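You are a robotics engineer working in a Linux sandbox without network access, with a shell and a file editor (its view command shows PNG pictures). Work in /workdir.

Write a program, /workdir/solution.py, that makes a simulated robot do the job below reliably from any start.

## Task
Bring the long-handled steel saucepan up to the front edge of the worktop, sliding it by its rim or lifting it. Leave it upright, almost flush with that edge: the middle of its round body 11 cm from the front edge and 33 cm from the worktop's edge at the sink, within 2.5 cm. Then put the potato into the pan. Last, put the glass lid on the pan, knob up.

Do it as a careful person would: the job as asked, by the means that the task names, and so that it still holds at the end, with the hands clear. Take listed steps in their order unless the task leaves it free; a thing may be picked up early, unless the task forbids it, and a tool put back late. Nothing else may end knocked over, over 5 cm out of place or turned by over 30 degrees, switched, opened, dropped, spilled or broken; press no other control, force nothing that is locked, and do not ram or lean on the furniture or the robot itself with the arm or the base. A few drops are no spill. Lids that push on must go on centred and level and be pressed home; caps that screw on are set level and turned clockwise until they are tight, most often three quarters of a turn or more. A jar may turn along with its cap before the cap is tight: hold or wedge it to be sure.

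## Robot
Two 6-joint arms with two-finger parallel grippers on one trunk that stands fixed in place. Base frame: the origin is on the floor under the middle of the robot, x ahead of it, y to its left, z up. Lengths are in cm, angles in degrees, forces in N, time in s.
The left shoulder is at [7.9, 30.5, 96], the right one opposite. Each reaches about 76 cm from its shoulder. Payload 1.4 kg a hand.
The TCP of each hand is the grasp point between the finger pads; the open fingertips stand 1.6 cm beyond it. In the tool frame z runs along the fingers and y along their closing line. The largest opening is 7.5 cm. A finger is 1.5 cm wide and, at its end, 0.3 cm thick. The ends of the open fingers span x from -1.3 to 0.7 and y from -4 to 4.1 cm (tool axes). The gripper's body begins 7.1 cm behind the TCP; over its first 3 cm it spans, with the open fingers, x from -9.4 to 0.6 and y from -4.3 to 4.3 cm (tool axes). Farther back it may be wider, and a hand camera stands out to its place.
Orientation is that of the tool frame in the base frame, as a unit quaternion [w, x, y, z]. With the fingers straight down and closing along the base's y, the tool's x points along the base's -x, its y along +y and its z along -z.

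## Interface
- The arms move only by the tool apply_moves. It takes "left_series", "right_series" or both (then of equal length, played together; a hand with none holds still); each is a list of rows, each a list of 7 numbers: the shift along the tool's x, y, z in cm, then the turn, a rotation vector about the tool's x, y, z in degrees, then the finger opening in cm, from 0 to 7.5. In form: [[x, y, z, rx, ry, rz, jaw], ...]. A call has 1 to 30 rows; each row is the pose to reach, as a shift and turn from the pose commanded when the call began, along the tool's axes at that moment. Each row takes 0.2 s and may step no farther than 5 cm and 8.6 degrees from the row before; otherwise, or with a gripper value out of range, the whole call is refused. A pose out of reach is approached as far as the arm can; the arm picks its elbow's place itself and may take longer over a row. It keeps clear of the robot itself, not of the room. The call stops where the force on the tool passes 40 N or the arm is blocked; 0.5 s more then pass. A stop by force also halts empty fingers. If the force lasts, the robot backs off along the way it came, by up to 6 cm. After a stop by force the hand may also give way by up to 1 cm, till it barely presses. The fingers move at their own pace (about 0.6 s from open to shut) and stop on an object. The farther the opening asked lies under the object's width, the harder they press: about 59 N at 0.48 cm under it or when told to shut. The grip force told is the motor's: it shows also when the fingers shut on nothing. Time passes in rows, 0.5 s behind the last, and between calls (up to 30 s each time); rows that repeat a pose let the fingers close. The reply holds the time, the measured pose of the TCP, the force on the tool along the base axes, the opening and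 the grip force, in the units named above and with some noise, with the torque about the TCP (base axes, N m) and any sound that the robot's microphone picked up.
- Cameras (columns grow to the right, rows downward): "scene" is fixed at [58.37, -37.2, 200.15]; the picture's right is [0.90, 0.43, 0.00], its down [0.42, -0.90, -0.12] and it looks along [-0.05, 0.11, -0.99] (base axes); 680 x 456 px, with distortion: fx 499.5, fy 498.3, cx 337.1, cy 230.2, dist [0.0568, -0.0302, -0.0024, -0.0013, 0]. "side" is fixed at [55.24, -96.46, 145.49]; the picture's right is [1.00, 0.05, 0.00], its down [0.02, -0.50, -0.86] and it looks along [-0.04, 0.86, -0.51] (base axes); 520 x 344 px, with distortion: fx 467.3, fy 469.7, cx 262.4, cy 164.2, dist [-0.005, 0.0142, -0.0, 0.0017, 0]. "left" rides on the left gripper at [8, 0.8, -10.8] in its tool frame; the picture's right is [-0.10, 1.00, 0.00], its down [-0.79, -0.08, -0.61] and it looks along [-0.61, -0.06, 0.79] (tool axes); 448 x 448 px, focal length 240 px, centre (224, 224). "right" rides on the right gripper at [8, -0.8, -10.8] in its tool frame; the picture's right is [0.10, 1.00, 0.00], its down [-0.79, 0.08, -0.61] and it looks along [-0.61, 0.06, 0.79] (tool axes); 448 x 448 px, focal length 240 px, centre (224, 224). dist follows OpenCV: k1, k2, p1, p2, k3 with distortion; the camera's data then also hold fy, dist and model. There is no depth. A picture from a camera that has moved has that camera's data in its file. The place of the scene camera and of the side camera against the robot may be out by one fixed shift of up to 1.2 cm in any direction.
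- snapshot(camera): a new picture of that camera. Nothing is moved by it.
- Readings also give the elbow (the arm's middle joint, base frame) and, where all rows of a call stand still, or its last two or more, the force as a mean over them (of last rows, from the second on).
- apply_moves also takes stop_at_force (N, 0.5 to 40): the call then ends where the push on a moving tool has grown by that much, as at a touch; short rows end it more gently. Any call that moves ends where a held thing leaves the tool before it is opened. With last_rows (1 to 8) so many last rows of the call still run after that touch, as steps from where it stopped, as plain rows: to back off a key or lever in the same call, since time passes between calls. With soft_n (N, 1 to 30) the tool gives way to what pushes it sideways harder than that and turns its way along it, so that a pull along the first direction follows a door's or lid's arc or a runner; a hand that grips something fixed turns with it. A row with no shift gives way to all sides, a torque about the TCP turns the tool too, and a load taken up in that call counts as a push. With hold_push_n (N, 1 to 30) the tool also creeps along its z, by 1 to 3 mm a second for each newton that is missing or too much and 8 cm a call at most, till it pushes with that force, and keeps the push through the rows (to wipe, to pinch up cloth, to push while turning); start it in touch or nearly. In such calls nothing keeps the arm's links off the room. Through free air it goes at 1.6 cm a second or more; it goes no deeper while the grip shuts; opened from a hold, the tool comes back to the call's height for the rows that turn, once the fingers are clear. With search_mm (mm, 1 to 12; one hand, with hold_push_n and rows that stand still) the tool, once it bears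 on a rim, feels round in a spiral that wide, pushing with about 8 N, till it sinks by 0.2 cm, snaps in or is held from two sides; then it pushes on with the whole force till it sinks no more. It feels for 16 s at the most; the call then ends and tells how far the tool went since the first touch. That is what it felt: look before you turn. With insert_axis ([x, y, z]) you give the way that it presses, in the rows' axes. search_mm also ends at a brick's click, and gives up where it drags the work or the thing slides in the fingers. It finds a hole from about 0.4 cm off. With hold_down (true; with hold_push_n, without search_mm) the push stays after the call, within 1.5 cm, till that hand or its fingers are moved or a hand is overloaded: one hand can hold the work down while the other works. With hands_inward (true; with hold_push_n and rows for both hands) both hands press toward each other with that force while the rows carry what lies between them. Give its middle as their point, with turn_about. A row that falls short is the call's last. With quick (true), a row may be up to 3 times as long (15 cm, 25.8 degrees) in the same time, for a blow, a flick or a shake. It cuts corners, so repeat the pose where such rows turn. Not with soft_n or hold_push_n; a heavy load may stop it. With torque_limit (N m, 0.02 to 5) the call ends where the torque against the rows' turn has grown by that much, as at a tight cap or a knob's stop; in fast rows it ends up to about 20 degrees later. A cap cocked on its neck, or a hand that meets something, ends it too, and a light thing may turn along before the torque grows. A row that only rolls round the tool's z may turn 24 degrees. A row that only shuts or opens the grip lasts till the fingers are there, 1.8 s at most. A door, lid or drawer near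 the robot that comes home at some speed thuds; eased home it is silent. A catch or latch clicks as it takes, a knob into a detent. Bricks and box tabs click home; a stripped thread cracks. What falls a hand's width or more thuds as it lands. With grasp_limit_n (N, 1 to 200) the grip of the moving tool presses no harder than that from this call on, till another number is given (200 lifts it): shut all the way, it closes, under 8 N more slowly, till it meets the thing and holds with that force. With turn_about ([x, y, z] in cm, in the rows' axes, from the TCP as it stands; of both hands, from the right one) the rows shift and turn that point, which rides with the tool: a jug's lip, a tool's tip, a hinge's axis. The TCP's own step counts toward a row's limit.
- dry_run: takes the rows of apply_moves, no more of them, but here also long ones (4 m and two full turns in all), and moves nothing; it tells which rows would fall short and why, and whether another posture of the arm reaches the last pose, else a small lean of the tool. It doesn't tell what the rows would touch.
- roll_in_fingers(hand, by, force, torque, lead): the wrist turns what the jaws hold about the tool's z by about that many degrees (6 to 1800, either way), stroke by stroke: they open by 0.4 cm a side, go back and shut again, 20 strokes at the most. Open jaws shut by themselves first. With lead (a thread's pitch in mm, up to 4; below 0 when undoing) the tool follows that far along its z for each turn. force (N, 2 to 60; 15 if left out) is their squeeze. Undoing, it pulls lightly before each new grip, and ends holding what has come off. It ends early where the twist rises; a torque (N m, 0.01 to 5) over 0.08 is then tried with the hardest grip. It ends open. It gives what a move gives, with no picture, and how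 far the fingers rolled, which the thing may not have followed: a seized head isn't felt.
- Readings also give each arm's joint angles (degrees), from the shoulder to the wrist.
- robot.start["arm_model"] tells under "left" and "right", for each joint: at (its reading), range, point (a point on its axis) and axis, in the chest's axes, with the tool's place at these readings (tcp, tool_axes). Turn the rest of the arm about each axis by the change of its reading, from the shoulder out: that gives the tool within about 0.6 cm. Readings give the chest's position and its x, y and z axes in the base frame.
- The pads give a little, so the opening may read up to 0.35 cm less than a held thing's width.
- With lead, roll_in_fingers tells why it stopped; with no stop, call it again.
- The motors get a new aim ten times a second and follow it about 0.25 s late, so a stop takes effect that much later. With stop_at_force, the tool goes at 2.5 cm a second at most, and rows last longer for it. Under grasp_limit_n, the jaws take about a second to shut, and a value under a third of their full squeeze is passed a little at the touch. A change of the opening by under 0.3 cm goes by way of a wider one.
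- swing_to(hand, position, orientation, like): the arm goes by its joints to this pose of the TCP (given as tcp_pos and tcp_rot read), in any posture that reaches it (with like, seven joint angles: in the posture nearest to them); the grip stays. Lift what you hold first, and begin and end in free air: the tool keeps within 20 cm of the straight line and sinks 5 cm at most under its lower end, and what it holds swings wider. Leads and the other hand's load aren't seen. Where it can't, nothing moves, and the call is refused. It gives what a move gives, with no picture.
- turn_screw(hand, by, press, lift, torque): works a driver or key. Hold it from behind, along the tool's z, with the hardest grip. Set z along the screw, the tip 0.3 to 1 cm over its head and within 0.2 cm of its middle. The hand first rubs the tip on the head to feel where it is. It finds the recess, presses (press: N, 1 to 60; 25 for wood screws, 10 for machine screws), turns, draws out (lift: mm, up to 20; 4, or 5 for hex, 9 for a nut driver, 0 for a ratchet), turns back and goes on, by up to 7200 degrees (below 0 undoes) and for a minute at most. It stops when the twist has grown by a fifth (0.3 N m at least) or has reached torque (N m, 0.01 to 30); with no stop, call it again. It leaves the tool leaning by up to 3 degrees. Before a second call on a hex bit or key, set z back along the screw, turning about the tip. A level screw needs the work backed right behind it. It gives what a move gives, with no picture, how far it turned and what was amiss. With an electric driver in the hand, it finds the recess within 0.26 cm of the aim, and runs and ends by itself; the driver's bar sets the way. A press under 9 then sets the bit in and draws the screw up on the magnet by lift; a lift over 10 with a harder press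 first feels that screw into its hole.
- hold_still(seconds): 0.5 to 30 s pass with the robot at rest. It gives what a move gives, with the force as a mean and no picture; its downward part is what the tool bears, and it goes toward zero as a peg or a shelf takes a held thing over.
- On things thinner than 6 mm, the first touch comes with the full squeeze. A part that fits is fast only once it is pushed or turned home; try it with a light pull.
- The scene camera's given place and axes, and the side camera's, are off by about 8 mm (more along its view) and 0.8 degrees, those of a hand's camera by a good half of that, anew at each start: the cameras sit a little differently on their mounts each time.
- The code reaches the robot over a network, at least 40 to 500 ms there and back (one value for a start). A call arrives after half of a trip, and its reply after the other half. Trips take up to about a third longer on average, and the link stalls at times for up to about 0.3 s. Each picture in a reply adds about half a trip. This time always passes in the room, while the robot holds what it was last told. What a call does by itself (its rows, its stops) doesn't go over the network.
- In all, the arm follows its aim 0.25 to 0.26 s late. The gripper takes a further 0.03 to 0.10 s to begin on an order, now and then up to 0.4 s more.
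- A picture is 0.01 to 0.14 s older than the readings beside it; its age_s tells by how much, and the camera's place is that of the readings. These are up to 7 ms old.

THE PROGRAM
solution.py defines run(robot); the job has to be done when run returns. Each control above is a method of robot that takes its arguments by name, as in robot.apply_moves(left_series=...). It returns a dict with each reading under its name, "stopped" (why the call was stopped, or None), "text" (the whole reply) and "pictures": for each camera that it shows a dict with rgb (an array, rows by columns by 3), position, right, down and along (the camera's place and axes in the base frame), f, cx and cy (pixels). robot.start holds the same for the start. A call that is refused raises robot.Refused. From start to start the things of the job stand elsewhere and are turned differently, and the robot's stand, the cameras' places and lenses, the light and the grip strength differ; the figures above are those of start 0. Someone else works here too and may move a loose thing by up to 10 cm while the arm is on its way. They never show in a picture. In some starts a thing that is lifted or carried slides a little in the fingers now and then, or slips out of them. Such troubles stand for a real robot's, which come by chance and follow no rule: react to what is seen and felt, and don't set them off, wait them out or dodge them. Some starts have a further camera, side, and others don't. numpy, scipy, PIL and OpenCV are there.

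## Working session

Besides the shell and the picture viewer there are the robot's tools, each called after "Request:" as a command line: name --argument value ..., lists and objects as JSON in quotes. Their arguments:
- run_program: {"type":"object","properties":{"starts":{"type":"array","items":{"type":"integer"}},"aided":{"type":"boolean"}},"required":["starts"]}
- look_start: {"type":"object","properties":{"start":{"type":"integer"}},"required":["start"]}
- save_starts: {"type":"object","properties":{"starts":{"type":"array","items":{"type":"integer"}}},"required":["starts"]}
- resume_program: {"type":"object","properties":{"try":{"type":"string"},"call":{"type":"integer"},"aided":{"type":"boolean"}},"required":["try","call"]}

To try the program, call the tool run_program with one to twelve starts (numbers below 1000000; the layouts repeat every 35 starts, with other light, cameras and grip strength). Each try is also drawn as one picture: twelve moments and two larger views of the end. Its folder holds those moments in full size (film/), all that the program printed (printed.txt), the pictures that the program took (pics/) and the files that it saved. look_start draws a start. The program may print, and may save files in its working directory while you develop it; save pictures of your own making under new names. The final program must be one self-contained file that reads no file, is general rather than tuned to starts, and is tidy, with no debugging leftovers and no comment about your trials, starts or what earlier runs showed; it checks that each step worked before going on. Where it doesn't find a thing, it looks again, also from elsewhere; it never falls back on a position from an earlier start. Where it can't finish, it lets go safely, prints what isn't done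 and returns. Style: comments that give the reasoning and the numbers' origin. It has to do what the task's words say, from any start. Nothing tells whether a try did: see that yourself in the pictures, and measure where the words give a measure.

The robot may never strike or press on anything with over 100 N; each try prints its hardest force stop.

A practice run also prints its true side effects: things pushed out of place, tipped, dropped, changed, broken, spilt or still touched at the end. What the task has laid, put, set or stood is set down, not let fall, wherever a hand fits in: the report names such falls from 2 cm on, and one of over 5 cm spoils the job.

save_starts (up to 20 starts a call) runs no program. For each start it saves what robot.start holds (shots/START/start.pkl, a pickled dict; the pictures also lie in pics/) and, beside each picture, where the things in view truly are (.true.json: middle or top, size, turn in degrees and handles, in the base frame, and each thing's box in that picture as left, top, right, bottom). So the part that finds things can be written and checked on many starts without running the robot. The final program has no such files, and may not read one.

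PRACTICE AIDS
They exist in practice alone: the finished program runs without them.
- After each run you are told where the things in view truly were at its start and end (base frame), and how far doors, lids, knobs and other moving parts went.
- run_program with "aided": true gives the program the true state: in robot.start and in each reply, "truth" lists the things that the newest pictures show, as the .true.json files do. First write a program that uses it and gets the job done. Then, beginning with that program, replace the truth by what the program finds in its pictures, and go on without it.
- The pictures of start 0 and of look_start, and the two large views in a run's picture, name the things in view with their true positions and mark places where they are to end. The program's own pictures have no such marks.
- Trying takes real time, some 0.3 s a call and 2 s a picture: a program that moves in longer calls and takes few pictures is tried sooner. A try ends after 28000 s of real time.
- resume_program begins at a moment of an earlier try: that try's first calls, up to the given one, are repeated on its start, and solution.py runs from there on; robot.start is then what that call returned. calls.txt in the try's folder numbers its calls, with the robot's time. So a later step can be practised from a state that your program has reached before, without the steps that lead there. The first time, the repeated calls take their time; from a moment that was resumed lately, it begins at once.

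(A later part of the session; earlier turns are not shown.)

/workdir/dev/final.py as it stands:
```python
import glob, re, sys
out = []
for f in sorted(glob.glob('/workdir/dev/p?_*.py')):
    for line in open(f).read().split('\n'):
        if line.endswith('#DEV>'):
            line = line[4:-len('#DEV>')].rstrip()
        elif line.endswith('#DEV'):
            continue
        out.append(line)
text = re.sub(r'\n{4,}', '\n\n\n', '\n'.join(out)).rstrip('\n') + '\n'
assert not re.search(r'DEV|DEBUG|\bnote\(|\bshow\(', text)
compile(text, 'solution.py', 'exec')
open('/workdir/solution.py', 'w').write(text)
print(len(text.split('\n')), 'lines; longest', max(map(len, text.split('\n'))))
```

```bash
cd /workdir/dev; python3 final.py; cd ..; wc -l solution.py; cp solution.py dev/bak3/solution_pre037.py; ls runs | tail -8; for d in runs/036_*420* runs/036_*423*; do echo == $d; cat $d/notes.txt | cut -c1-220 | tail -60; done
```

```text
1272 lines; longest 104
1271 solution.py
035_start428
035_start430
035_start461
036_start420
036_start423
036_start428
036_start430
036_start461
== runs/036_start420
    r to [ 42.86 -53.38 108.65] err [-0.01 -0.04  0.1 ] [ 0.2   0.01 -0.15] lag [ 0.47  0.5  -0.25] F [-5.8, 3.8, -6.3] w 7.47  
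#211 right t 369.00 pan [ 43.63 -19.63  94.9 ] y-45 t0 pot [ 43.9 -19.8  93.1] y-161 t0 lid [ 43.5 -19.8 101.6] y-120 t0
  locate lid_outline [ 54.34 -59.93  97.16] [-0.74  5.63  0.  ] [0.12 0.13 0.15 0.16 0.19 0.18 0.16 0.12] guess [ 47.93 -56.6   98.65]
SETBACK the lid is not where it was
    r to [ 23.21 -54.56 109.  ] err [ 0.66  0.2  -0.11] [-0.53 -0.34  0.62] lag [-0.19  0.3  -0.14] F [2.8, -1.9, 3.1] w 7.47  
#213 scene t 374.50 pan [ 43.63 -19.63  94.9 ] y-45 t0 pot [ 43.9 -19.8  93.1] y-161 t0 lid [ 43.5 -19.8 101.6] y-120 t0
#214 scene t 374.50 pan [ 43.63 -19.63  94.9 ] y-45 t0 pot [ 43.9 -19.8  93.1] y-161 t0 lid [ 43.5 -19.8 101.6] y-120 t0
    l to [ 28.12  14.52 114.  ] err [ 0.37  0.23 -0.07] [-0.17 -0.5   1.13] lag [-0.37 -0.23  0.07] F [-4.0, 1.5, -6.4] w 7.50  
    l to [ 28.12  14.52 114.  ] err [0.   0.01 0.  ] [ 0.03  0.19 -0.24] lag [-0.38 -0.23  0.07] F [-1.3, 3.6, -6.3] w 7.50  
#217 left t 379.00 pan [ 43.63 -19.63  94.9 ] y-45 t0 pot [ 43.9 -19.8  93.1] y-161 t0 lid [ 43.5 -19.8 101.6] y-120 t0
  scores [] []
  view None None None
    l to [ 33.    30.01 114.  ] err [-0.41  0.1   0.  ] [ 0.17  0.18 -0.67] lag [ 0.03 -0.33  0.07] F [-3.6, -0.5, -6.4] w 7.50  
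    l to [ 33.    30.01 114.  ] err [-0.18 -0.05 -0.09] [-0.14  0.18  0.08] lag [ 0.21 -0.28  0.16] F [-2.2, 1.7, -3.7] w 7.50  
#220 left t 384.40 pan [ 43.63 -19.63  94.9 ] y-45 t0 pot [ 43.9 -19.8  93.1] y-161 t0 lid [ 43.5 -19.8 101.6] y-120 t0
  scores [] []
  view None None None
    l to [ 23.21  54.58 109.  ] err [ 0.23 -0.27  0.09] [-0.42 -0.09 -0.2 ] lag [-0.02 -0.01  0.07] F [-1.3, -3.1, -3.5] w 7.50  
    r to [ 28.12 -45.48 114.  ] err [-0.42  0.05 -0.15] [ 0.43  0.33 -0.15] lag [ 0.42 -0.05  0.15] F [-0.8, -1.0, -3.1] w 7.47  
    r to [ 28.12 -45.48 114.  ] err [-0.02  0.08  0.05] [0.2  0.08 0.44] lag [ 0.43 -0.12  0.1 ] F [-0.7, -1.2, 0.1] w 7.47  
#224 right t 391.10 pan [ 43.63 -19.63  94.9 ] y-45 t0 pot [ 43.9 -19.8  93.1] y-161 t0 lid [ 43.5 -19.8 101.6] y-120 t0
  scores [0.23] []
  on pan 0.24
  view (([ 48.81, -56.55, 100.92]), (0.23)) (([ 47.73, -56.83,  99.87]), (0.24)) None
SURVEY [ 43.86 -20.39  90.  ] [ 48.02 -56.46  99.4 ] -144 [ 48.82 -56.55  92.65] 0 [ 48.02 -56.46  98.65] pan off [  4.16 -36.06   9.4 ]
    r to [ 23.21 -54.56 109.  ] err [-0.05  0.07  0.  ] [0.04 0.52 0.24] lag [ 0.48 -0.2   0.1 ] F [2.1, -1.4, 4.3] w 7.47  
STEP move_lid_aside
    r to [ 42.94 -53.26 109.  ] err [-0.12 -0.28  0.45] [-0.26 -0.79 -1.15] lag [ 0.12  0.28 -0.45] F [-5.6, 4.8, -5.8] w 7.47  
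    r to [ 42.94 -53.26 108.65] err [-0.02 -0.01  0.32] [-0.06 -0.13 -0.04] lag [ 0.13  0.29 -0.77] F [0.1, -1.0, 1.7] w 7.47  
#228 right t 399.40 pan [ 43.63 -19.63  94.9 ] y-45 t0 pot [ 43.9 -19.8  93.1] y-161 t0 lid [ 43.5 -19.8 101.6] y-120 t0
  locate lid_outline [ 54.35 -59.81  97.24] [-0.71  6.13  0.  ] [0.12 0.12 0.14 0.15 0.19 0.18 0.15 0.1 ] guess [ 48.01 -56.46  98.65]
SETBACK the lid is not where it was
    r to [ 23.21 -54.56 109.  ] err [ 0.41  0.05 -0.45] [-0.    0.13  0.17] lag [-0.28  0.24 -0.32] F [3.2, -1.0, 3.1] w 7.47  
#230 scene t 404.70 pan [ 43.63 -19.63  94.9 ] y-45 t0 pot [ 43.9 -19.8  93.1] y-161 t0 lid [ 43.5 -19.8 101.6] y-120 t0
#231 scene t 404.70 pan [ 43.63 -19.63  94.9 ] y-45 t0 pot [ 43.9 -19.8  93.1] y-161 t0 lid [ 43.5 -19.8 101.6] y-120 t0
    l to [ 28.12  14.52 114.  ] err [ 0.28  0.19 -0.4 ] [ 0.35 -0.43  1.12] lag [-0.28 -0.19  0.4 ] F [-2.5, 2.6, -6.4] w 7.50  
    l to [ 28.12  14.52 114.  ] err [ 0.05  0.01 -0.03] [ 0.03  0.07 -0.34] lag [-0.34 -0.19  0.43] F [-0.6, 1.4, -4.3] w 7.50  
#234 left t 409.20 pan [ 43.63 -19.63  94.9 ] y-45 t0 pot [ 43.9 -19.8  93.1] y-161 t0 lid [ 43.5 -19.8 101.6] y-120 t0
  scores [] []
  view None None None
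    l to [ 33.    30.01 114.  ] err [-0.42  0.17  0.12] [ 0.14 -0.07 -0.55] lag [ 0.08 -0.36  0.31] F [-2.5, -1.8, -4.1] w 7.50  
    l to [ 33.    30.01 114.  ] err [0.12 0.01 0.  ] [-0.22  0.29 -0.06] lag [-0.04 -0.37  0.31] F [-2.1, -0.8, -3.6] w 7.50  
#237 left t 415.10 pan [ 43.63 -19.63  94.9 ] y-45 t0 pot [ 43.9 -19.8  93.1] y-161 t0 lid [ 43.5 -19.8 101.6] y-120 t0
  scores [] []
  view None None None
    l to [ 23.21  54.58 109.  ] err [-0.1  -0.42  0.46] [ 0.71 -0.85 -0.34] lag [ 0.06  0.05 -0.15] F [0.9, -1.6, 0.2] w 7.50  
    r to [ 28.12 -45.48 114.  ] err [-0.44  0.25 -0.33] [0.42 0.13 0.59] lag [ 0.44 -0.25  0.33] F [-4.1, 1.4, -5.0] w 7.47  
    r to [ 28.12 -45.48 114.  ] err [ 0.08 -0.06 -0.01] [ 0.32 -0.1   0.23] lag [ 0.35 -0.18  0.34] F [-2.5, 0.7, -4.1] w 7.47  
#241 right t 423.70 pan [ 43.63 -19.63  94.9 ] y-45 t0 pot [ 43.9 -19.8  93.1] y-161 t0 lid [ 43.5 -19.8 101.6] y-120 t0
  scores [] []
  view None None None
    r to [ 33.   -29.99 114.  ] err [-0.25  0.04  0.21] [ 0.03  0.15 -0.11] lag [ 0.6  -0.22  0.13] F [-4.5, -0.9, -6.3] w 7.47  
    r to [ 33.   -29.99 114.  ] err [-0.06  0.1   0.15] [ 0.03  0.15 -0.11] lag [ 0.66 -0.32 -0.02] F [-0.9, 0.1, -2.3] w 7.47  
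#244 right t 430.80 pan [ 43.63 -19.63  94.9 ] y-45 t0 pot [ 43.9 -19.8  93.1] y-161 t0 lid [ 43.5 -19.8 101.6] y-120 t0
  scores [0.48 0.46 0.2 ] [0.45 0.32]
  propped 0.16
  on pan 0.54
  view (([ 43.85, -20.1 ,  99.8 ]), (0.48)) (([ 44.17, -19.98,  98.34]), (0.54)) (([ 42.2 , -19.88,  92.65]), (8.54439662364041))
SURVEY [ 43.86 -20.39  90.  ] [ 44.2  -19.91  99.4 ] -49 [ 43.85 -20.1   92.65] 0 [ 44.2  -19.91  98.65] pan off [0.34 0.48 9.4 ]
    r to [ 23.21 -54.56 109.  ] err [0.4  0.12 0.01] [-0.68  0.15  0.63] lag [ 0.26 -0.45 -0.03] F [0.0, -0.1, 1.5] w 7.47  
== runs/036_start423
  view None None None
    l to [ 23.21  54.58 109.  ] err [ 0.36 -0.11 -0.17] [-0.26  0.32 -0.49] lag [-0.08  0.07  0.06] F [3.8, 2.2, 3.8] w 7.48  
    r to [ 28.12 -45.48 114.  ] err [ 0.25 -0.24  0.42] [-0.3  -1.05  0.02] lag [-0.25  0.24 -0.42] F [-3.9, 2.0, -7.2] w 7.51  
    r to [ 28.12 -45.48 114.  ] err [ 0.19 -0.12  0.18] [-0.   -0.38  0.17] lag [-0.45  0.37 -0.6 ] F [2.5, -1.7, 4.3] w 7.51  
#630 right t 1335.80 pan [ 48.28 -10.24  94.9 ] y-57 t0 pot [ 47.9 -10.4  93.1] y-151 t0 lid [ 48.3 -10.1 101.5] y-117 t0
  scores [] []
  view None None None
    r to [ 33.   -29.99 114.  ] err [-0.41  0.13 -0.32] [-0.61  0.87 -0.39] lag [-0.04  0.24 -0.28] F [2.2, 0.6, 1.8] w 7.51  
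    r to [ 33.   -29.99 114.  ] err [-0.08  0.02 -0.02] [-0.47  0.04 -0.  ] lag [ 0.04  0.22 -0.26] F [-5.1, 2.2, -6.6] w 7.51  
#633 right t 1342.30 pan [ 48.28 -10.24  94.9 ] y-57 t0 pot [ 47.9 -10.4  93.1] y-151 t0 lid [ 48.3 -10.1 101.5] y-117 t0
  scores [0.3  0.29 0.25] []
  view (([ 48.83, -11.29, 100.08]), (0.3)) None (([47.27, -9.64, 92.65]), (-75.70587746651248))
    r to [ 28.12 -14.5  114.  ] err [ 0.04 -0.14  0.04] [-0.22  0.04 -0.3 ] lag [ 0.    0.35 -0.3 ] F [-1.7, -1.1, -3.1] w 7.51  
    r to [ 28.12 -14.5  114.  ] err [ 0.   -0.07  0.03] [-0.24  0.12  0.19] lag [-0.    0.42 -0.33] F [-0.3, -1.0, -1.5] w 7.51  
#636 right t 1348.30 pan [ 48.28 -10.24  94.9 ] y-57 t0 pot [ 47.9 -10.4  93.1] y-151 t0 lid [ 48.3 -10.1 101.5] y-117 t0
  scores [0.25 0.25 0.23] []
  view None None (([47.36, -7.32, 92.65]), (-88.50183432776188))
    r to [ 23.21 -54.56 109.  ] err [0.04 0.51 0.14] [ 0.28 -1.08  1.12] lag [-0.04 -0.09 -0.47] F [-0.3, 1.5, 0.1] w 7.51  
    l to [ 40.4    5.92 114.  ] err [0.63 0.44 0.26] [ 0.2  -0.84  1.49] lag [-0.63 -0.44 -0.26] F [-5.8, 4.8, -8.7] w 7.48  
    l to [ 40.4    5.92 114.  ] err [ 0.05 -0.02 -0.51] [ 0.53  0.93 -0.2 ] lag [-0.67 -0.42  0.25] F [5.9, -3.5, 5.9] w 7.48  
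    l to [ 40.4    5.92 114.  ] err [ 0.02 -0.01 -0.32] [ 0.29  0.62 -0.13] lag [-0.69 -0.41  0.57] F [-2.1, 3.5, -5.7] w 7.48  
#641 left t 1361.00 pan [ 48.28 -10.24  94.9 ] y-57 t0 pot [ 47.9 -10.4  93.1] y-151 t0 lid [ 48.3 -10.1 101.5] y-117 t0
  scores [0.27 0.26 0.23] []
  view (([ 50.66, -12.97, 100.58]), (0.27)) None (([ 46.88, -17.  ,  92.65]), (69.33509883857934))
    l to [ 48.    30.01 114.  ] err [-0.61 -0.16  0.92] [-0.05 -1.83 -0.98] lag [-0.08 -0.25 -0.35] F [-8.4, 0.0, -9.1] w 7.48  
    l to [ 48.    30.01 114.  ] err [ 0.04 -0.04 -0.05] [-0.   -0.17 -0.  ] lag [-0.12 -0.21 -0.3 ] F [-4.1, 0.0, -3.7] w 7.48  
#644 left t 1368.30 pan [ 48.28 -10.24  94.9 ] y-57 t0 pot [ 47.9 -10.4  93.1] y-151 t0 lid [ 48.3 -10.1 101.5] y-117 t0
  scores [] []
  view None None None
    l to [ 40.4  54.1 114. ] err [-0.24 -0.03  0.15] [-0.18 -0.1   0.1 ] lag [ 0.13 -0.18 -0.45] F [-7.5, -5.6, -10.0] w 7.48  
    l to [ 40.4  54.1 114. ] err [-0.19 -0.05  0.2 ] [-0.18 -0.21  0.19] lag [ 0.32 -0.13 -0.65] F [-0.4, 0.4, 0.4] w 7.48  
#647 left t 1374.90 pan [ 48.28 -10.24  94.9 ] y-57 t0 pot [ 47.9 -10.4  93.1] y-151 t0 lid [ 48.3 -10.1 101.5] y-117 t0
  scores [] []
  view None None None
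    l to [ 23.21  54.58 109.  ] err [ 0.34 -0.   -0.51] [-0.73  0.69 -0.06] lag [-0.02 -0.13 -0.14] F [1.5, 4.3, 4.5] w 7.48  
    r to [ 40.4  -54.08 114.  ] err [ 0.09 -0.56  0.05] [-0.11 -0.23 -1.29] lag [-0.09  0.56 -0.05] F [-5.1, 4.1, -9.2] w 7.51  
    r to [ 40.4  -54.08 114.  ] err [ 0.17 -0.08 -0.56] [0.27 0.78 0.11] lag [-0.25  0.64  0.51] F [7.5, -5.8, 7.9] w 7.51  
    r to [ 40.4  -54.08 114.  ] err [ 0.06  0.03 -0.01] [0.02 0.1  0.21] lag [-0.31  0.61  0.52] F [-1.0, 1.6, -2.8] w 7.51  
#652 right t 1383.30 pan [ 48.28 -10.24  94.9 ] y-57 t0 pot [ 47.9 -10.4  93.1] y-151 t0 lid [ 48.3 -10.1 101.5] y-117 t0
  scores [] []
  view None None None
    r to [ 48.   -29.99 114.  ] err [ 0.2  -0.1   0.84] [-0.03 -1.47  0.11] lag [-0.51  0.71 -0.32] F [-9.1, 0.2, -7.9] w 7.51  
    r to [ 48.   -29.99 114.  ] err [ 0.03 -0.02 -0.24] [0.07 0.56 0.14] lag [-0.54  0.73 -0.08] F [3.2, -0.4, 3.8] w 7.51  
#655 right t 1390.20 pan [ 48.28 -10.24  94.9 ] y-57 t0 pot [ 47.9 -10.4  93.1] y-151 t0 lid [ 48.3 -10.1 101.5] y-117 t0
  scores [] []
  view None None (([52.7 , -9.31, 92.65]), (-34.24187063866422))
    r to [ 40.4  -5.9 114. ] err [ 0.28  0.01 -0.02] [ 0.04 -0.34 -0.38] lag [-0.81  0.72 -0.06] F [-6.7, -4.3, -8.2] w 7.51  
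    r to [ 40.4  -5.9 114. ] err [ 0.12 -0.01 -0.11] [-0.17  0.13  0.25] lag [-0.93  0.73  0.05] F [-7.1, -5.6, -8.7] w 7.51  
#658 right t 1397.00 pan [ 48.28 -10.24  94.9 ] y-57 t0 pot [ 47.9 -10.4  93.1] y-151 t0 lid [ 48.3 -10.1 101.5] y-117 t0
  scores [0.24 0.24 0.23] []
  view None None (([50.77, -8.65, 92.65]), (26.1634658112858))
    r to [ 23.21 -54.56 109.  ] err [-1.01  0.73 -0.27] [0.81 0.12 0.16] lag [ 0.08 -0.    0.32] F [0.1, 3.5, -4.5] w 7.51  
    r to [ 43.33 -13.69 109.  ] err [ 0.26 -0.49  0.32] [-0.34 -0.94 -0.59] lag [-0.26  0.49 -0.32] F [-8.6, -3.9, -7.5] w 7.51  
    r to [ 43.33 -13.69 107.4 ] err [-0.   -0.01  0.09] [-0.25  0.27  0.36] lag [-0.26  0.5  -0.41] F [4.7, 1.8, 4.3] w 7.51  
#662 right t 1409.70 pan [ 48.28 -10.24  94.9 ] y-57 t0 pot [ 47.9 -10.4  93.1] y-151 t0 lid [ 48.3 -10.1 101.5] y-117 t0
  scores [0.27 0.25 0.25 0.24] []
  view (([ 48.29,  -9.59, 100.55]), (0.27)) None (([50.72, -8.82, 92.65]), (10.224845238895632))
    r to [ 43.33 -13.7  109.  ] err [ 0.03  0.17 -0.45] [-0.18  0.52  0.08] lag [-0.29  0.33  0.04] F [5.3, 1.6, 4.7] w 7.51  
    r to [ 23.21 -54.56 109.  ] err [-0.2   0.26  0.05] [ 0.21 -0.64  0.35] lag [-0.09  0.07 -0.01] F [-1.2, 3.3, -1.3] w 7.51  
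SETBACK the lid can't be found
```

```bash
cd /workdir; sed -n 1,520p solution.py
```

```text
"""Slide the saucepan to the worktop's front edge, put the potato in it and put the lid on.

The fixed scene camera tells where things lie against the worktop's edges. It is good to
2 or 3 cm against the robot, so every grip and every set-down is aimed with the hand's own
camera. After each step the arms move out of view and a new look decides the next step; a
slip, or a thing that someone has moved, thus simply leads to the step that mends it.

Lengths are in cm and angles in degrees, in the base frame unless said otherwise.
"""
import itertools
from collections import namedtuple

import cv2
import numpy as np
from scipy.spatial.transform import Rotation

# Sizes of the things, as measured on them.
TOP = 90.0                  # height of the worktop
RIM_Z = TOP + 9.4           # the pan's rim
FLOOR_Z = TOP + 0.5         # the pan's inner floor
PAN_R, WALL_R = 8.9, 8.4    # the pan's flared rim and its wall
HANDLE_END = 25.5           # from the middle of the pan's body
LID_R = 9.0
KNOB_H = 5.2                # middle of the knob's head over the lid's foot
SEAT_DEPTH = 0.75           # a seated lid's foot lies this far under the rim
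SIDE_BY_SIDE = 15.0         # pan and lid on the worktop: 17 cm between their middles, less 2 of error
POTATO = np.array([9.1, 6.6, 5.3])

# The task's place for the pan: from the front edge and from the edge at the sink.
FROM_FRONT, FROM_SINK = 11.0, 33.0

OPEN = 7.5                          # the fingers' largest opening
CAMERA = np.array([8, 0, -10.8])    # a hand's camera, in the tool frame
UP = np.array([0.0, 0.0, 1.0])


class Setback(Exception):
    """A step did not work out; the hands can still get clear and try again."""


# ---------------------------------------------------------------- geometry

def unit(heading):
    return np.array([np.cos(np.radians(heading)), np.sin(np.radians(heading)), 0.0])


def bearing(v):
    return np.degrees(np.arctan2(v[1], v[0]))


def wrap(angle):
    return (angle + 180) % 360 - 180


def at(p, z):
    return np.array([p[0], p[1], z], float)


def length(v):
    return np.linalg.norm(v, axis=-1)


def apart(a, b):
    """Distance as seen from above."""
    return length((a - b)[..., :2])


def turn(vector):
    return Rotation.from_rotvec(vector, degrees=True).as_matrix()


def turn_vector(matrix):
    return Rotation.from_matrix(matrix).as_rotvec(degrees=True)


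def turn_onto(a, b):
    """The least turn that takes the direction a to the direction b."""
    return Rotation.align_vectors([b], [a])[0].as_matrix()


def angle_between(a, b):
    return np.degrees(np.arctan2(length(np.cross(a, b)), a @ b))


def tool(heading, tilt, roll=0):
    """Tool axes with the fingers tilted from straight down toward a heading."""
    return Rotation.from_euler("ZYZ", [heading, 180 - tilt, -roll], degrees=True).as_matrix()


def to_segment(points, a, b):
    t = np.clip((points - a) @ (b - a) / max((b - a) @ (b - a), 1e-9), 0, 1)
    return length(points - a - np.multiply.outer(t, b - a))


def grid(xs, ys):
    return np.array([(x, y, 0) for x in xs for y in ys], float)


def around(point, reach):
    """A level square of places to search."""
    steps = np.arange(-reach, reach + 0.1, 0.5)
    return point + grid(steps, steps)


# ---------------------------------------------------------------- pictures

Fit = namedtuple("Fit", "point axes score", defaults=[np.eye(3), 0])

# The least scores that count as found in a hand's picture. A thing in full view scores
# 0.4 to 0.7, a pan half hidden by the fingers or their load 0.25 to 0.4, chance edges under 0.15.
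IN_VIEW, HALF_HIDDEN = 0.25, 0.18


class View:
    """A picture with its camera. Pixels are complex numbers: column + row * 1j.

    A hand's picture has a pivot, the TCP: the readings are nearly right there, but the hand
    is truly turned some degrees about it.
    """

    def __init__(self, picture, pivot=None):
        self.rgb = np.asarray(picture["rgb"], np.float32)
        self.eye = np.array(picture["position"], float)
        self.axes = np.array([picture["right"], picture["down"], picture["along"]], float)
        self.lens = np.array([[picture["f"], 0, picture["cx"] - 0.5],
                              [0, picture.get("fy", picture["f"]), picture["cy"] - 0.5],
                              [0, 0, 1]])
        self.dist = np.array(picture.get("dist", np.zeros(5)), float)
        self.pivot = pivot
        self.blurs = (1.5, 0.7) if pivot is None else (6, 3, 1.5, 0.7)

        # Edges as squared complex gradients, which drops their sign: steel is now lighter,
        # now darker than what lies behind it. Only what stands out from the gradients
        # round it counts, so that a faint sharp edge outweighs a strong soft shadow.
        log = cv2.GaussianBlur(np.log(self.rgb + 25), (0, 0), 0.6)
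        square = (((cv2.Scharr(log, -1, 1, 0) + 1j * cv2.Scharr(log, -1, 0, 1)) / 32) ** 2).mean(2)
        size = np.abs(square).astype(np.float32) + 1e-9
        nearby = cv2.GaussianBlur(size, (0, 0), 1.5)
        grain = 0.012 ** 2
        self.sharp = square / size * np.maximum(size - nearby, 0) / (nearby + grain)
        self.fields = {}

    def project(self, points):
        local = (points - self.eye) @ self.axes.T
        depth = np.maximum(local[..., 2], 0.1)
        x, y = local[..., 0] / depth, local[..., 1] / depth
        if self.dist.any():
            k1, k2, p1, p2, k3 = self.dist
            r = np.minimum(x * x + y * y, 1.5)    # the polynomial folds back outside the picture
            gain = 1 + r * (k1 + r * (k2 + r * k3))
            x, y = (x * gain + 2 * p1 * x * y + p2 * (r + 2 * x * x),
                    y * gain + p1 * (r + 2 * y * y) + 2 * p2 * x * y)
        return self.lens[0, 0] * x + self.lens[0, 2] + 1j * (self.lens[1, 1] * y + self.lens[1, 2])

    def sample(self, image, points):
        """The image's values at a 2-D array of points; NaN outside the picture."""
        px = self.project(points).astype(np.complex64)
        return cv2.remap(image, px.real.copy(), px.imag.copy(), cv2.INTER_LINEAR,
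                         borderValue=(np.nan,) * 4)

    def erase(self, outline, found):
        """Forget the edges of a thing, so that they aren't taken for those of another."""
        rows = outline((self.eye - found.point) @ found.axes)
        ends = (self.project((rows[:, :3] + d * rows[:, 3:]) @ found.axes.T + found.point)
                for d in (-0.6, 0.6))
        keep = np.ones(self.sharp.shape, np.uint8)
        for a, b in zip(*ends):
            cv2.line(keep, (round(a.real), round(a.imag)), (round(b.real), round(b.imag)), 0, 7)
        self.sharp, self.fields = self.sharp * keep, {}

    def support(self, points, tangents, blur):
        """About 1 where an edge runs along the tangent within blur pixels, about 0 elsewhere."""
        if blur not in self.fields:
            planes = np.dstack([self.sharp.real, self.sharp.imag]).astype(np.float32)
            planes = cv2.GaussianBlur(planes, (0, 0), blur) * np.float32(1.25 * np.hypot(blur, 0.7))
            planes = cv2.resize(planes, None, fx=3, fy=3, interpolation=cv2.INTER_CUBIC)
            field = planes[..., 0] + 1j * planes[..., 1]
            field[[0, -1]] = field[:, [0, -1]] = 0
            self.fields[blur] = field / np.maximum(1, np.abs(field) / 1.2)
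        field = self.fields[blur]
        px = self.project(points)
        along = self.project(points + 0.05 * tangents) - px
        columns = np.clip(3 * px.real + 1.5, 0, field.shape[1] - 1).astype(int)
        rows = np.clip(3 * px.imag + 1.5, 0, field.shape[0] - 1).astype(int)
        return -(field[rows, columns] * np.conj(along) / (along + 1e-9)).real


# An outline gives the edges that a thing shows to an eye, as rows of point and tangent,
# all in the thing's own frame. Radii and heights were measured in close-up pictures.

def hoop(eye, radius, z, count, part="all", tube=0.0):
    """A level circle, or with tube the silhouette of a rounded one."""
    a = np.arange(count) * 2 * np.pi / count
    points = np.c_[radius * np.cos(a), radius * np.sin(a), np.full(count, z)]
    tangents = np.c_[-np.sin(a), np.cos(a), np.zeros(count)]
    sight = eye - points
    outward = np.cross(tangents, sight)
    rows = np.c_[points + tube * outward / length(outward)[:, None], tangents]
    near = (sight * points)[:, :2].sum(1) > 0
    through_rim = length((points - sight * z / max(eye[2] - z, 0.1))[:, :2]) < PAN_R - 0.15
    return rows[{"all": slice(None), "near": near, "far": ~near, "inside": through_rim}[part]]


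def pan_outline(eye):
    """Rim, floor, foot and the wall's two flanks; the origin is the middle of the rim."""
    half = np.arccos(min(8.49 / length(eye[:2]), 1))
    sides = np.radians(bearing(eye)) + np.array([-half, half] if half else [])
    flanks = [[8.49 * np.cos(a), 8.49 * np.sin(a), z, 0, 0, 1] for a in sides for z in range(-8, -1)]
    return np.vstack([hoop(eye, 8.85, -0.05, 64), hoop(eye, 8.33, -0.62, 48, "inside"),
                      hoop(eye, 8.11, -8.89, 40, "inside"), hoop(eye, 8.04, -9.21, 32, "near"),
                      np.reshape(flanks, (-1, 6))])


def lid_outline(eye):
    """Steel ring, stem and knob; the origin is the middle of the lid's foot."""
    return np.vstack([hoop(eye, 9.0, 0.75, 48, "near"), hoop(eye, 8.95, 1.12, 48),
                      hoop(eye, 8.22, 1.38, 48), hoop(eye, 7.9, 1.08, 48, "far"),
                      hoop(eye, 1.15, 3.17, 16, "near"), hoop(eye, 1.42, KNOB_H, 32, tube=0.62)])


def finger_outline(_eye):
    """The silhouette of the fully open fingers, in the tool frame."""
    corners = np.array([(-3.6, 3.77, -3), (-0.5, 3.77, 1.65), (0.6, 3.77, 1.65), (0.6, 4.09, 1.65),
                        (0.6, 4.4, -0.25), (0.6, 4.98, -2), (0.6, 6.24, -5)])
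    rows = []
    for a, b in zip(corners, corners[1:]):
        count = int(np.clip(length(b - a) / 0.3, 2, 10))
        rows += [[*(a + (b - a) * (i + 0.5) / count), *(b - a) / length(b - a)] for i in range(count)]
    return np.vstack([rows, np.array(rows) * [1, -1, 1, 1, -1, 1]])


def fit(view, outline, guess, spread, tilt, axes=np.eye(3), seed=0, skip=0):
    """Lay an outline on the picture's edges, by differential evolution from coarse to fine.

    spread (cm) and tilt (degrees) are the standard deviations of the guess; skip leaves out
    so many of the coarsest stages.
    """
    rng = np.random.default_rng(seed)
    lever = np.zeros(3) if view.pivot is None else guess - view.pivot

    def poses(genes):
        turns = genes[:, 3:] * tilt
        points = guess + genes[:, :3] * spread + np.cross(np.radians(turns), lever)
        return points, turn(turns * [1, 1, 0]) @ axes

    def rate(genes, rows, blur):
        points, frames = poses(genes)
        # Seen edge-on, hoops shrink to a line that any straight edge would bear out. No
        # camera is brought within 3 cm of their plane, so such poses don't count.
        height = abs(((view.eye - points) * frames[..., 2]).sum(1))
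        frames = frames.transpose(0, 2, 1)
        support = view.support(rows[:, :3] @ frames + points[:, None], rows[:, 3:] @ frames, blur)
        return support.mean(1) * np.clip(height - 2.5, 0, 1) - 0.003 * (genes ** 2).sum(1)

    size = 40 if view.pivot is None else 100
    genes = rng.normal(size=(25 * size, 6))
    best = Fit(guess, axes)
    for blur in view.blurs[skip:]:
        rows = outline((view.eye - best.point) @ best.axes)
        scores = rate(genes, rows, blur)
        keep = np.argsort(-scores)[:size]
        genes, scores = genes[keep], scores[keep]
        for _ in range(25):
            a, b = rng.integers(size, size=(2, size))
            leaders = np.argsort(-scores)[rng.integers(size // 5, size=size)]
            step = rng.uniform(0.3, 1, (size, 1)) * (genes[leaders] - genes + genes[a] - genes[b])
            young = genes + step + rng.normal(size=genes.shape) * 0.003 * blur
            young_scores = rate(young, rows, blur)
            better = young_scores > scores
            genes[better], scores[better] = young[better], young_scores[better]
        points, frames = poses(genes)
        best = Fit(points[scores.argmax()], frames[scores.argmax()], scores.max())
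    return best


def search(view, outline, places, axes=np.eye(3)):
    """Fits of a thing at the four most likely of these places, the best first."""
    rows = outline((view.eye - places.mean(0)) @ axes)[::2]
    points, tangents = rows[:, :3] @ axes.T, rows[:, 3:] @ axes.T
    scores = view.support(points + places[:, None], tangents, view.blurs[0]).mean(1)
    spread, tilt = ([0.7, 0.7, 0], 0) if view.pivot is None else (1.5, 3)
    fits = []
    for _ in range(4):
        place = places[scores.argmax()]
        scores[apart(places, place) < 3] = -1
        fits.append(fit(view, outline, place, spread, tilt, axes))
    return sorted(fits, key=lambda found: -found.score)


def locate(view, outline, guess, reach=0, least=IN_VIEW):
    """Fit a thing at a guess in a hand's picture, else within reach of it; None if it isn't there.

    Neighbouring hoops can be mistaken for each other, so the best of four fits is taken: three
    from tight to loose, and one without the coarsest blur, in which such hoops merge.
    """
    fits = [fit(view, outline, guess.point, spread, 3 * spread, guess.axes, seed, skip)
            for seed, (spread, skip) in enumerate([(0.4, 0), (0.7, 0), (1.2, 0), (0.7, 1)])]
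    if reach and max(found.score for found in fits) < 0.4:
        fits += search(view, outline, around(guess.point, reach), guess.axes)
    best = max(fits, key=lambda found: found.score)
    return best if best.score > least else None


def levelled(view, found, axis=UP):
    """Where a thing with a known axis truly is, and the turn that the hand's readings lack."""
    error = turn_onto(found.axes[:, 2], axis)
    pivot = found.point if view.pivot is None else view.pivot
    return pivot + error @ (found.point - pivot), error


def expected(view, point, error):
    """The reverse: how a level thing at this point appears to a hand with that error."""
    return Fit(view.pivot + (point - view.pivot) @ error, error.T)


def propped(pan, heading):
    """A lid that falls half on the pan slides off till its flange hooks on the rim.

    It then spans 17.2 cm from the worktop to the rim, 9.4 cm higher: a slope of 33 degrees.
    """
    foot = 15.5 * unit(heading) - 5.1 * UP
    return Fit(pan.point + pan.axes @ foot, pan.axes @ turn(33 * unit(heading + 90)))


def find_propped_lid(view, pan):
    def rate(lid):
        rows = lid_outline((view.eye - lid.point) @ lid.axes)
        points, tangents = rows[:, :3] @ lid.axes.T, rows[:, 3:] @ lid.axes.T
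        return view.support(points + lid.point, tangents, view.blurs[0]).mean()

    guess = max((propped(pan, heading) for heading in range(0, 360, 3)), key=rate)
    return fit(view, lid_outline, guess.point, 0.5, 2, guess.axes)


def find_pan_and_lid(view, places, may_touch):
    """Fits of the pan and the lid over these places on the worktop, each or None.

    Each fits the other's outline about two thirds as well as its own, so they are chosen
    as a pair: side by side, or, if they may touch, the lid propped against the pan or on it.
    In so wide a search chance edges score up to 0.24; only a pan under the lid may do worse.
    """
    pans = [pan for pan in search(view, pan_outline, places + (RIM_Z - TOP) * UP) if pan.score > 0.2]
    lids = [lid for lid in search(view, lid_outline, places) if lid.score > 0.27]
    bare = [pan for pan in pans if pan.score > 0.27]
    pairs = [(pan, lid) for pan in bare for lid in lids if apart(pan.point, lid.point) > SIDE_BY_SIDE]
    if may_touch and bare:
        lid = find_propped_lid(view, bare[0])
        if lid.score > 0.27:
            pairs.append((bare[0], lid))
    if may_touch and pans and not pairs:
        lid = search(view, lid_outline, around(pans[0].point - SEAT_DEPTH * UP, 7))[0]
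        if lid.score > 0.83 * max(other.score for other in pans + lids):
            pairs = [(pans[0], lid)]
    pairs = pairs or [(pan, None) for pan in bare] + [(None, lid) for lid in lids] + [(None, None)]
    return max(pairs, key=lambda pair: sum(found.score for found in pair if found))


def find_handle(view, pan):
    """Heading of the handle: where two edges about 2 cm apart run straight out from the rim."""
    shape = np.array([(r, side, -1.0) for r in np.arange(11, 24.5, 0.5) for side in (-0.9, 0.9)])
    headings = np.arange(-180, 180)
    frames = (pan.axes @ turn(np.outer(headings, UP))).transpose(0, 2, 1)
    return headings[view.support(shape @ frames + pan.point, frames[:, :1], 1.5).mean(1).argmax()]


def find_corner(view):
    """Where the front edge meets the line of the sink's edge, and the worktop's heading.

    Both are straight steps from the pale worktop to something with little blue in it: the
    wooden floor, the dark sink. The pale side must be 4 cm wide, which rules out the
    dishwasher's handle, and about as pale as the worktop, which rules out the colander.
    """
    blue = np.log(view.rgb[..., 2] + 25)
    ahead = view.sample(blue, grid(range(45, 80, 2), range(-40, 60, 2))[None] + TOP * UP)
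    blue = np.maximum(blue, np.nanpercentile(ahead, 70) - 0.7)

    def steps(origin, inward, offsets, along, span):
        points = origin + offsets[:, None, None] * inward + span[None, :, None] * along
        dark, *pale = (view.sample(blue, points + d * inward) for d in (-0.3, 0.3, 1.5, 2.8, 4))
        return np.tanh(np.nan_to_num(np.min(pale, axis=0) - dark).clip(0) / 0.5).mean(1)

    xs, ys, origin = np.arange(15, 60, 0.2), np.arange(-80, 30, 0.2), TOP * UP
    fronts = {heading: steps(origin, unit(heading), xs, unit(heading + 90), np.arange(-70, 70))
              for heading in np.arange(-5, 5.1, 0.25)}
    heading = max(fronts, key=lambda h: fronts[h].max())
    origin = origin + xs[fronts[heading].argmax()] * unit(heading)
    sink = steps(origin, unit(heading + 90), ys, unit(heading), np.arange(9, 44, 0.5))
    if fronts[heading].max() < 0.1 or sink.max() < 0.15:
        return None
    # Checked against measured distances, the steps in the picture lie this far off the edges.
    return origin + ys[sink.argmax()] * unit(heading + 90) - [0.45, -0.6, 0], heading


def find_potato(view, places):
    """The potato's middle and heading, if one of the places shows a brown patch of its size."""
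    log = np.log(cv2.GaussianBlur(view.rgb, (0, 0), 0.8) + 8)
    pale = (log.min(2) >= np.percentile(log.min(2), 70)) & (view.rgb.max(2) < 250)
    log -= np.median(log[pale], axis=0) if pale.any() else 0    # the worktop is the white card
    red, green, blue = log.transpose(2, 0, 1)
    yellow = (red + green) / 2 - blue
    brown = np.clip(yellow, 0, 0.45) * (abs(red - green - 0.3) < 0.3)    # not red, not green

    def discs(middles, radii, count):
        """Circles round each middle, square to the line of sight."""
        sight = (middles - view.eye) / length(middles - view.eye)[:, None]
        u = np.cross(view.axes[1], sight)
        u /= length(u)[:, None]
        a = np.arange(count)[:, None] * 2 * np.pi / count
        spokes = u[:, None] * np.cos(a) + np.cross(sight, u)[:, None] * np.sin(a)
        return [middles[:, None] + radius * spokes for radius in radii]

    inner, outer = (view.sample(brown, disc) for disc in discs(places, (1.9, 5.7), 16))
    contrast = np.nan_to_num(inner).mean(1) - np.nan_to_num(outer, nan=0.3).mean(1)
    if contrast.max() < 0.14:
        return None
    middle = places[contrast.argmax()]

    # The outline is the closed path round the middle along which yellow falls and blue
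    # rises most, found by dynamic programming over three laps.
    radii = np.arange(1.8, 6.2, 0.06)
    jump = 0.012 * np.subtract.outer(radii, radii) ** 2 / 0.06 ** 2
    for _ in range(2):
        points = np.concatenate(discs(middle[None], radii, 72)).transpose(1, 0, 2)
        change = np.gradient(view.sample(blue - 2 * yellow, points), axis=1)
        gain = np.tanh(np.nan_to_num(change) / 0.3)
        total, trail = np.zeros(len(radii)), []
        for spoke in np.tile(gain, (3, 1)):
            trail.append((total - jump).argmax(1))
            total = (total - jump).max(1) + spoke
        path = [total.argmax()]
        for back in trail[:0:-1]:
            path.append(back[path[-1]])
        border = points[np.arange(72), path[::-1][72:144]]
        wedges = length(np.cross(border - middle, np.roll(border, 1, 0) - middle))
        ray = np.average(border + np.roll(border, 1, 0) + middle, 0, wedges) / 3 - view.eye
        middle = view.eye + ray * (middle[2] - view.eye[2]) / ray[2]
    if not 22 < wedges.sum() / 2 < 62:    # it shows 27 cm2 end on and 50 cm2 from above
        return None
    if apart(places, middle).min() > 1:    # the outline has led off the worktop, to the wooden floor
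        return None

    # Seen aslant, its height stretches the outline away from the camera; take that out.
    rays = border - view.eye
    flat = (rays[:, :2] / rays[:, 2:] * (middle[2] - view.eye[2])).astype(np.float32)
    m = cv2.moments(flat)
    slant = complex(*ray[:2]) / ray[2] * POTATO[2] / 4
    heading = np.angle(complex(m["mu20"] - m["mu02"], 2 * m["mu11"]) / m["m00"] - slant ** 2, True) / 2
    return middle, heading


# ---------------------------------------------------------------- arms

# What a hand carries: its radius, the least opening that means it is still there, the grip
# as it was taken (TCP and tool axes, with the thing standing on the worktop) and, for the
# lid, its axis in the tool frame.
Load = namedtuple("Load", "name radius least_width point axes axis", defaults=[None])

TRAVEL_Z = TOP + 19    # hand and hand camera pass over the covered pan at this height


class Arm:
    def __init__(self, robot, side):
        self.robot, self.side, self.readings = robot, side, robot.start
        self.jaw, self.load = OPEN, None
        self.aim = self.point, self.axes    # the commanded pose, which the soft joints trail
        self.finger_fits = []
        self.setbacks = 0                   # steps in a row that it has failed at

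        # The arm is a turntable, three joints in one upright plane, and a wrist that swings
        # sideways and rolls. Its sizes and limits come from the robot's own model.
        model = robot.start["arm_model"][side]
        chest = np.array(robot.start["chest position"])
        joints, last_axis = np.array(model["point"]) + chest, np.array(model["axis"][6])
        tcp, axes = np.array(model["tcp"]) + chest, np.array(model["tool_axes"]).T
        wrist = joints[6] + last_axis * ((joints[5] - joints[6]) @ last_axis)
        self.base = at(joints[0], joints[1][2])
        self.shoulder_out = length(joints[1] - self.base)
        self.wrist = (wrist - tcp) @ axes
        self.links = length([joints[3] - joints[1], joints[4] - joints[3], wrist - joints[4]])
        used = [1, 3, 4, 5, 6]
        zeros = np.array(model["at"])[used] - self.joint_angles(tcp, axes)
        self.limits = np.array(model["range"])[used] - zeros[:, None]
        self.limits[3:] -= self.limits[3:].mean(axis=1, keepdims=True)
        self.limits[1, 0] = 20    # a straighter elbow can't correct its reach

        # It rests up and out at the robot's side, where it hides nothing from the scene camera.
        heading = 55 if side == "left" else -55
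        self.rest = at(self.base + 30 * unit(heading), TRAVEL_Z), tool(heading, 35)

    @property
    def point(self):
        return np.array(self.readings[self.side + "_tcp_pos"])

    @property
    def axes(self):
        return Rotation.from_quat(np.roll(self.readings[self.side + "_tcp_rot"], -1)).as_matrix()

    @property
    def width(self):
        return self.readings[self.side + "_gripper_width"]

    @property
    def parked(self):
        return length(self.point - self.rest[0]) < 3

    @property
    def handicap(self):
        """Merit that its plans lose. Two setbacks may be chance; then the other arm should try."""
        return 4 * max(self.setbacks - 2, 0)

    def toward(self, point):
        return bearing(point - self.base)

    def joint_angles(self, point, axes):
        """Shoulder, elbow and the wrist's pitch, swing and roll for a pose."""
        wrist, fingers = point + axes @ self.wrist - self.base, axes[:, 2]
        ahead, left = unit(bearing(wrist)), unit(bearing(wrist) + 90)
        pitch = np.arctan2(fingers @ ahead, fingers[2]) % (2 * np.pi)
        upper, fore, last = self.links
        out = wrist @ ahead - self.shoulder_out - last * np.sin(pitch)
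```

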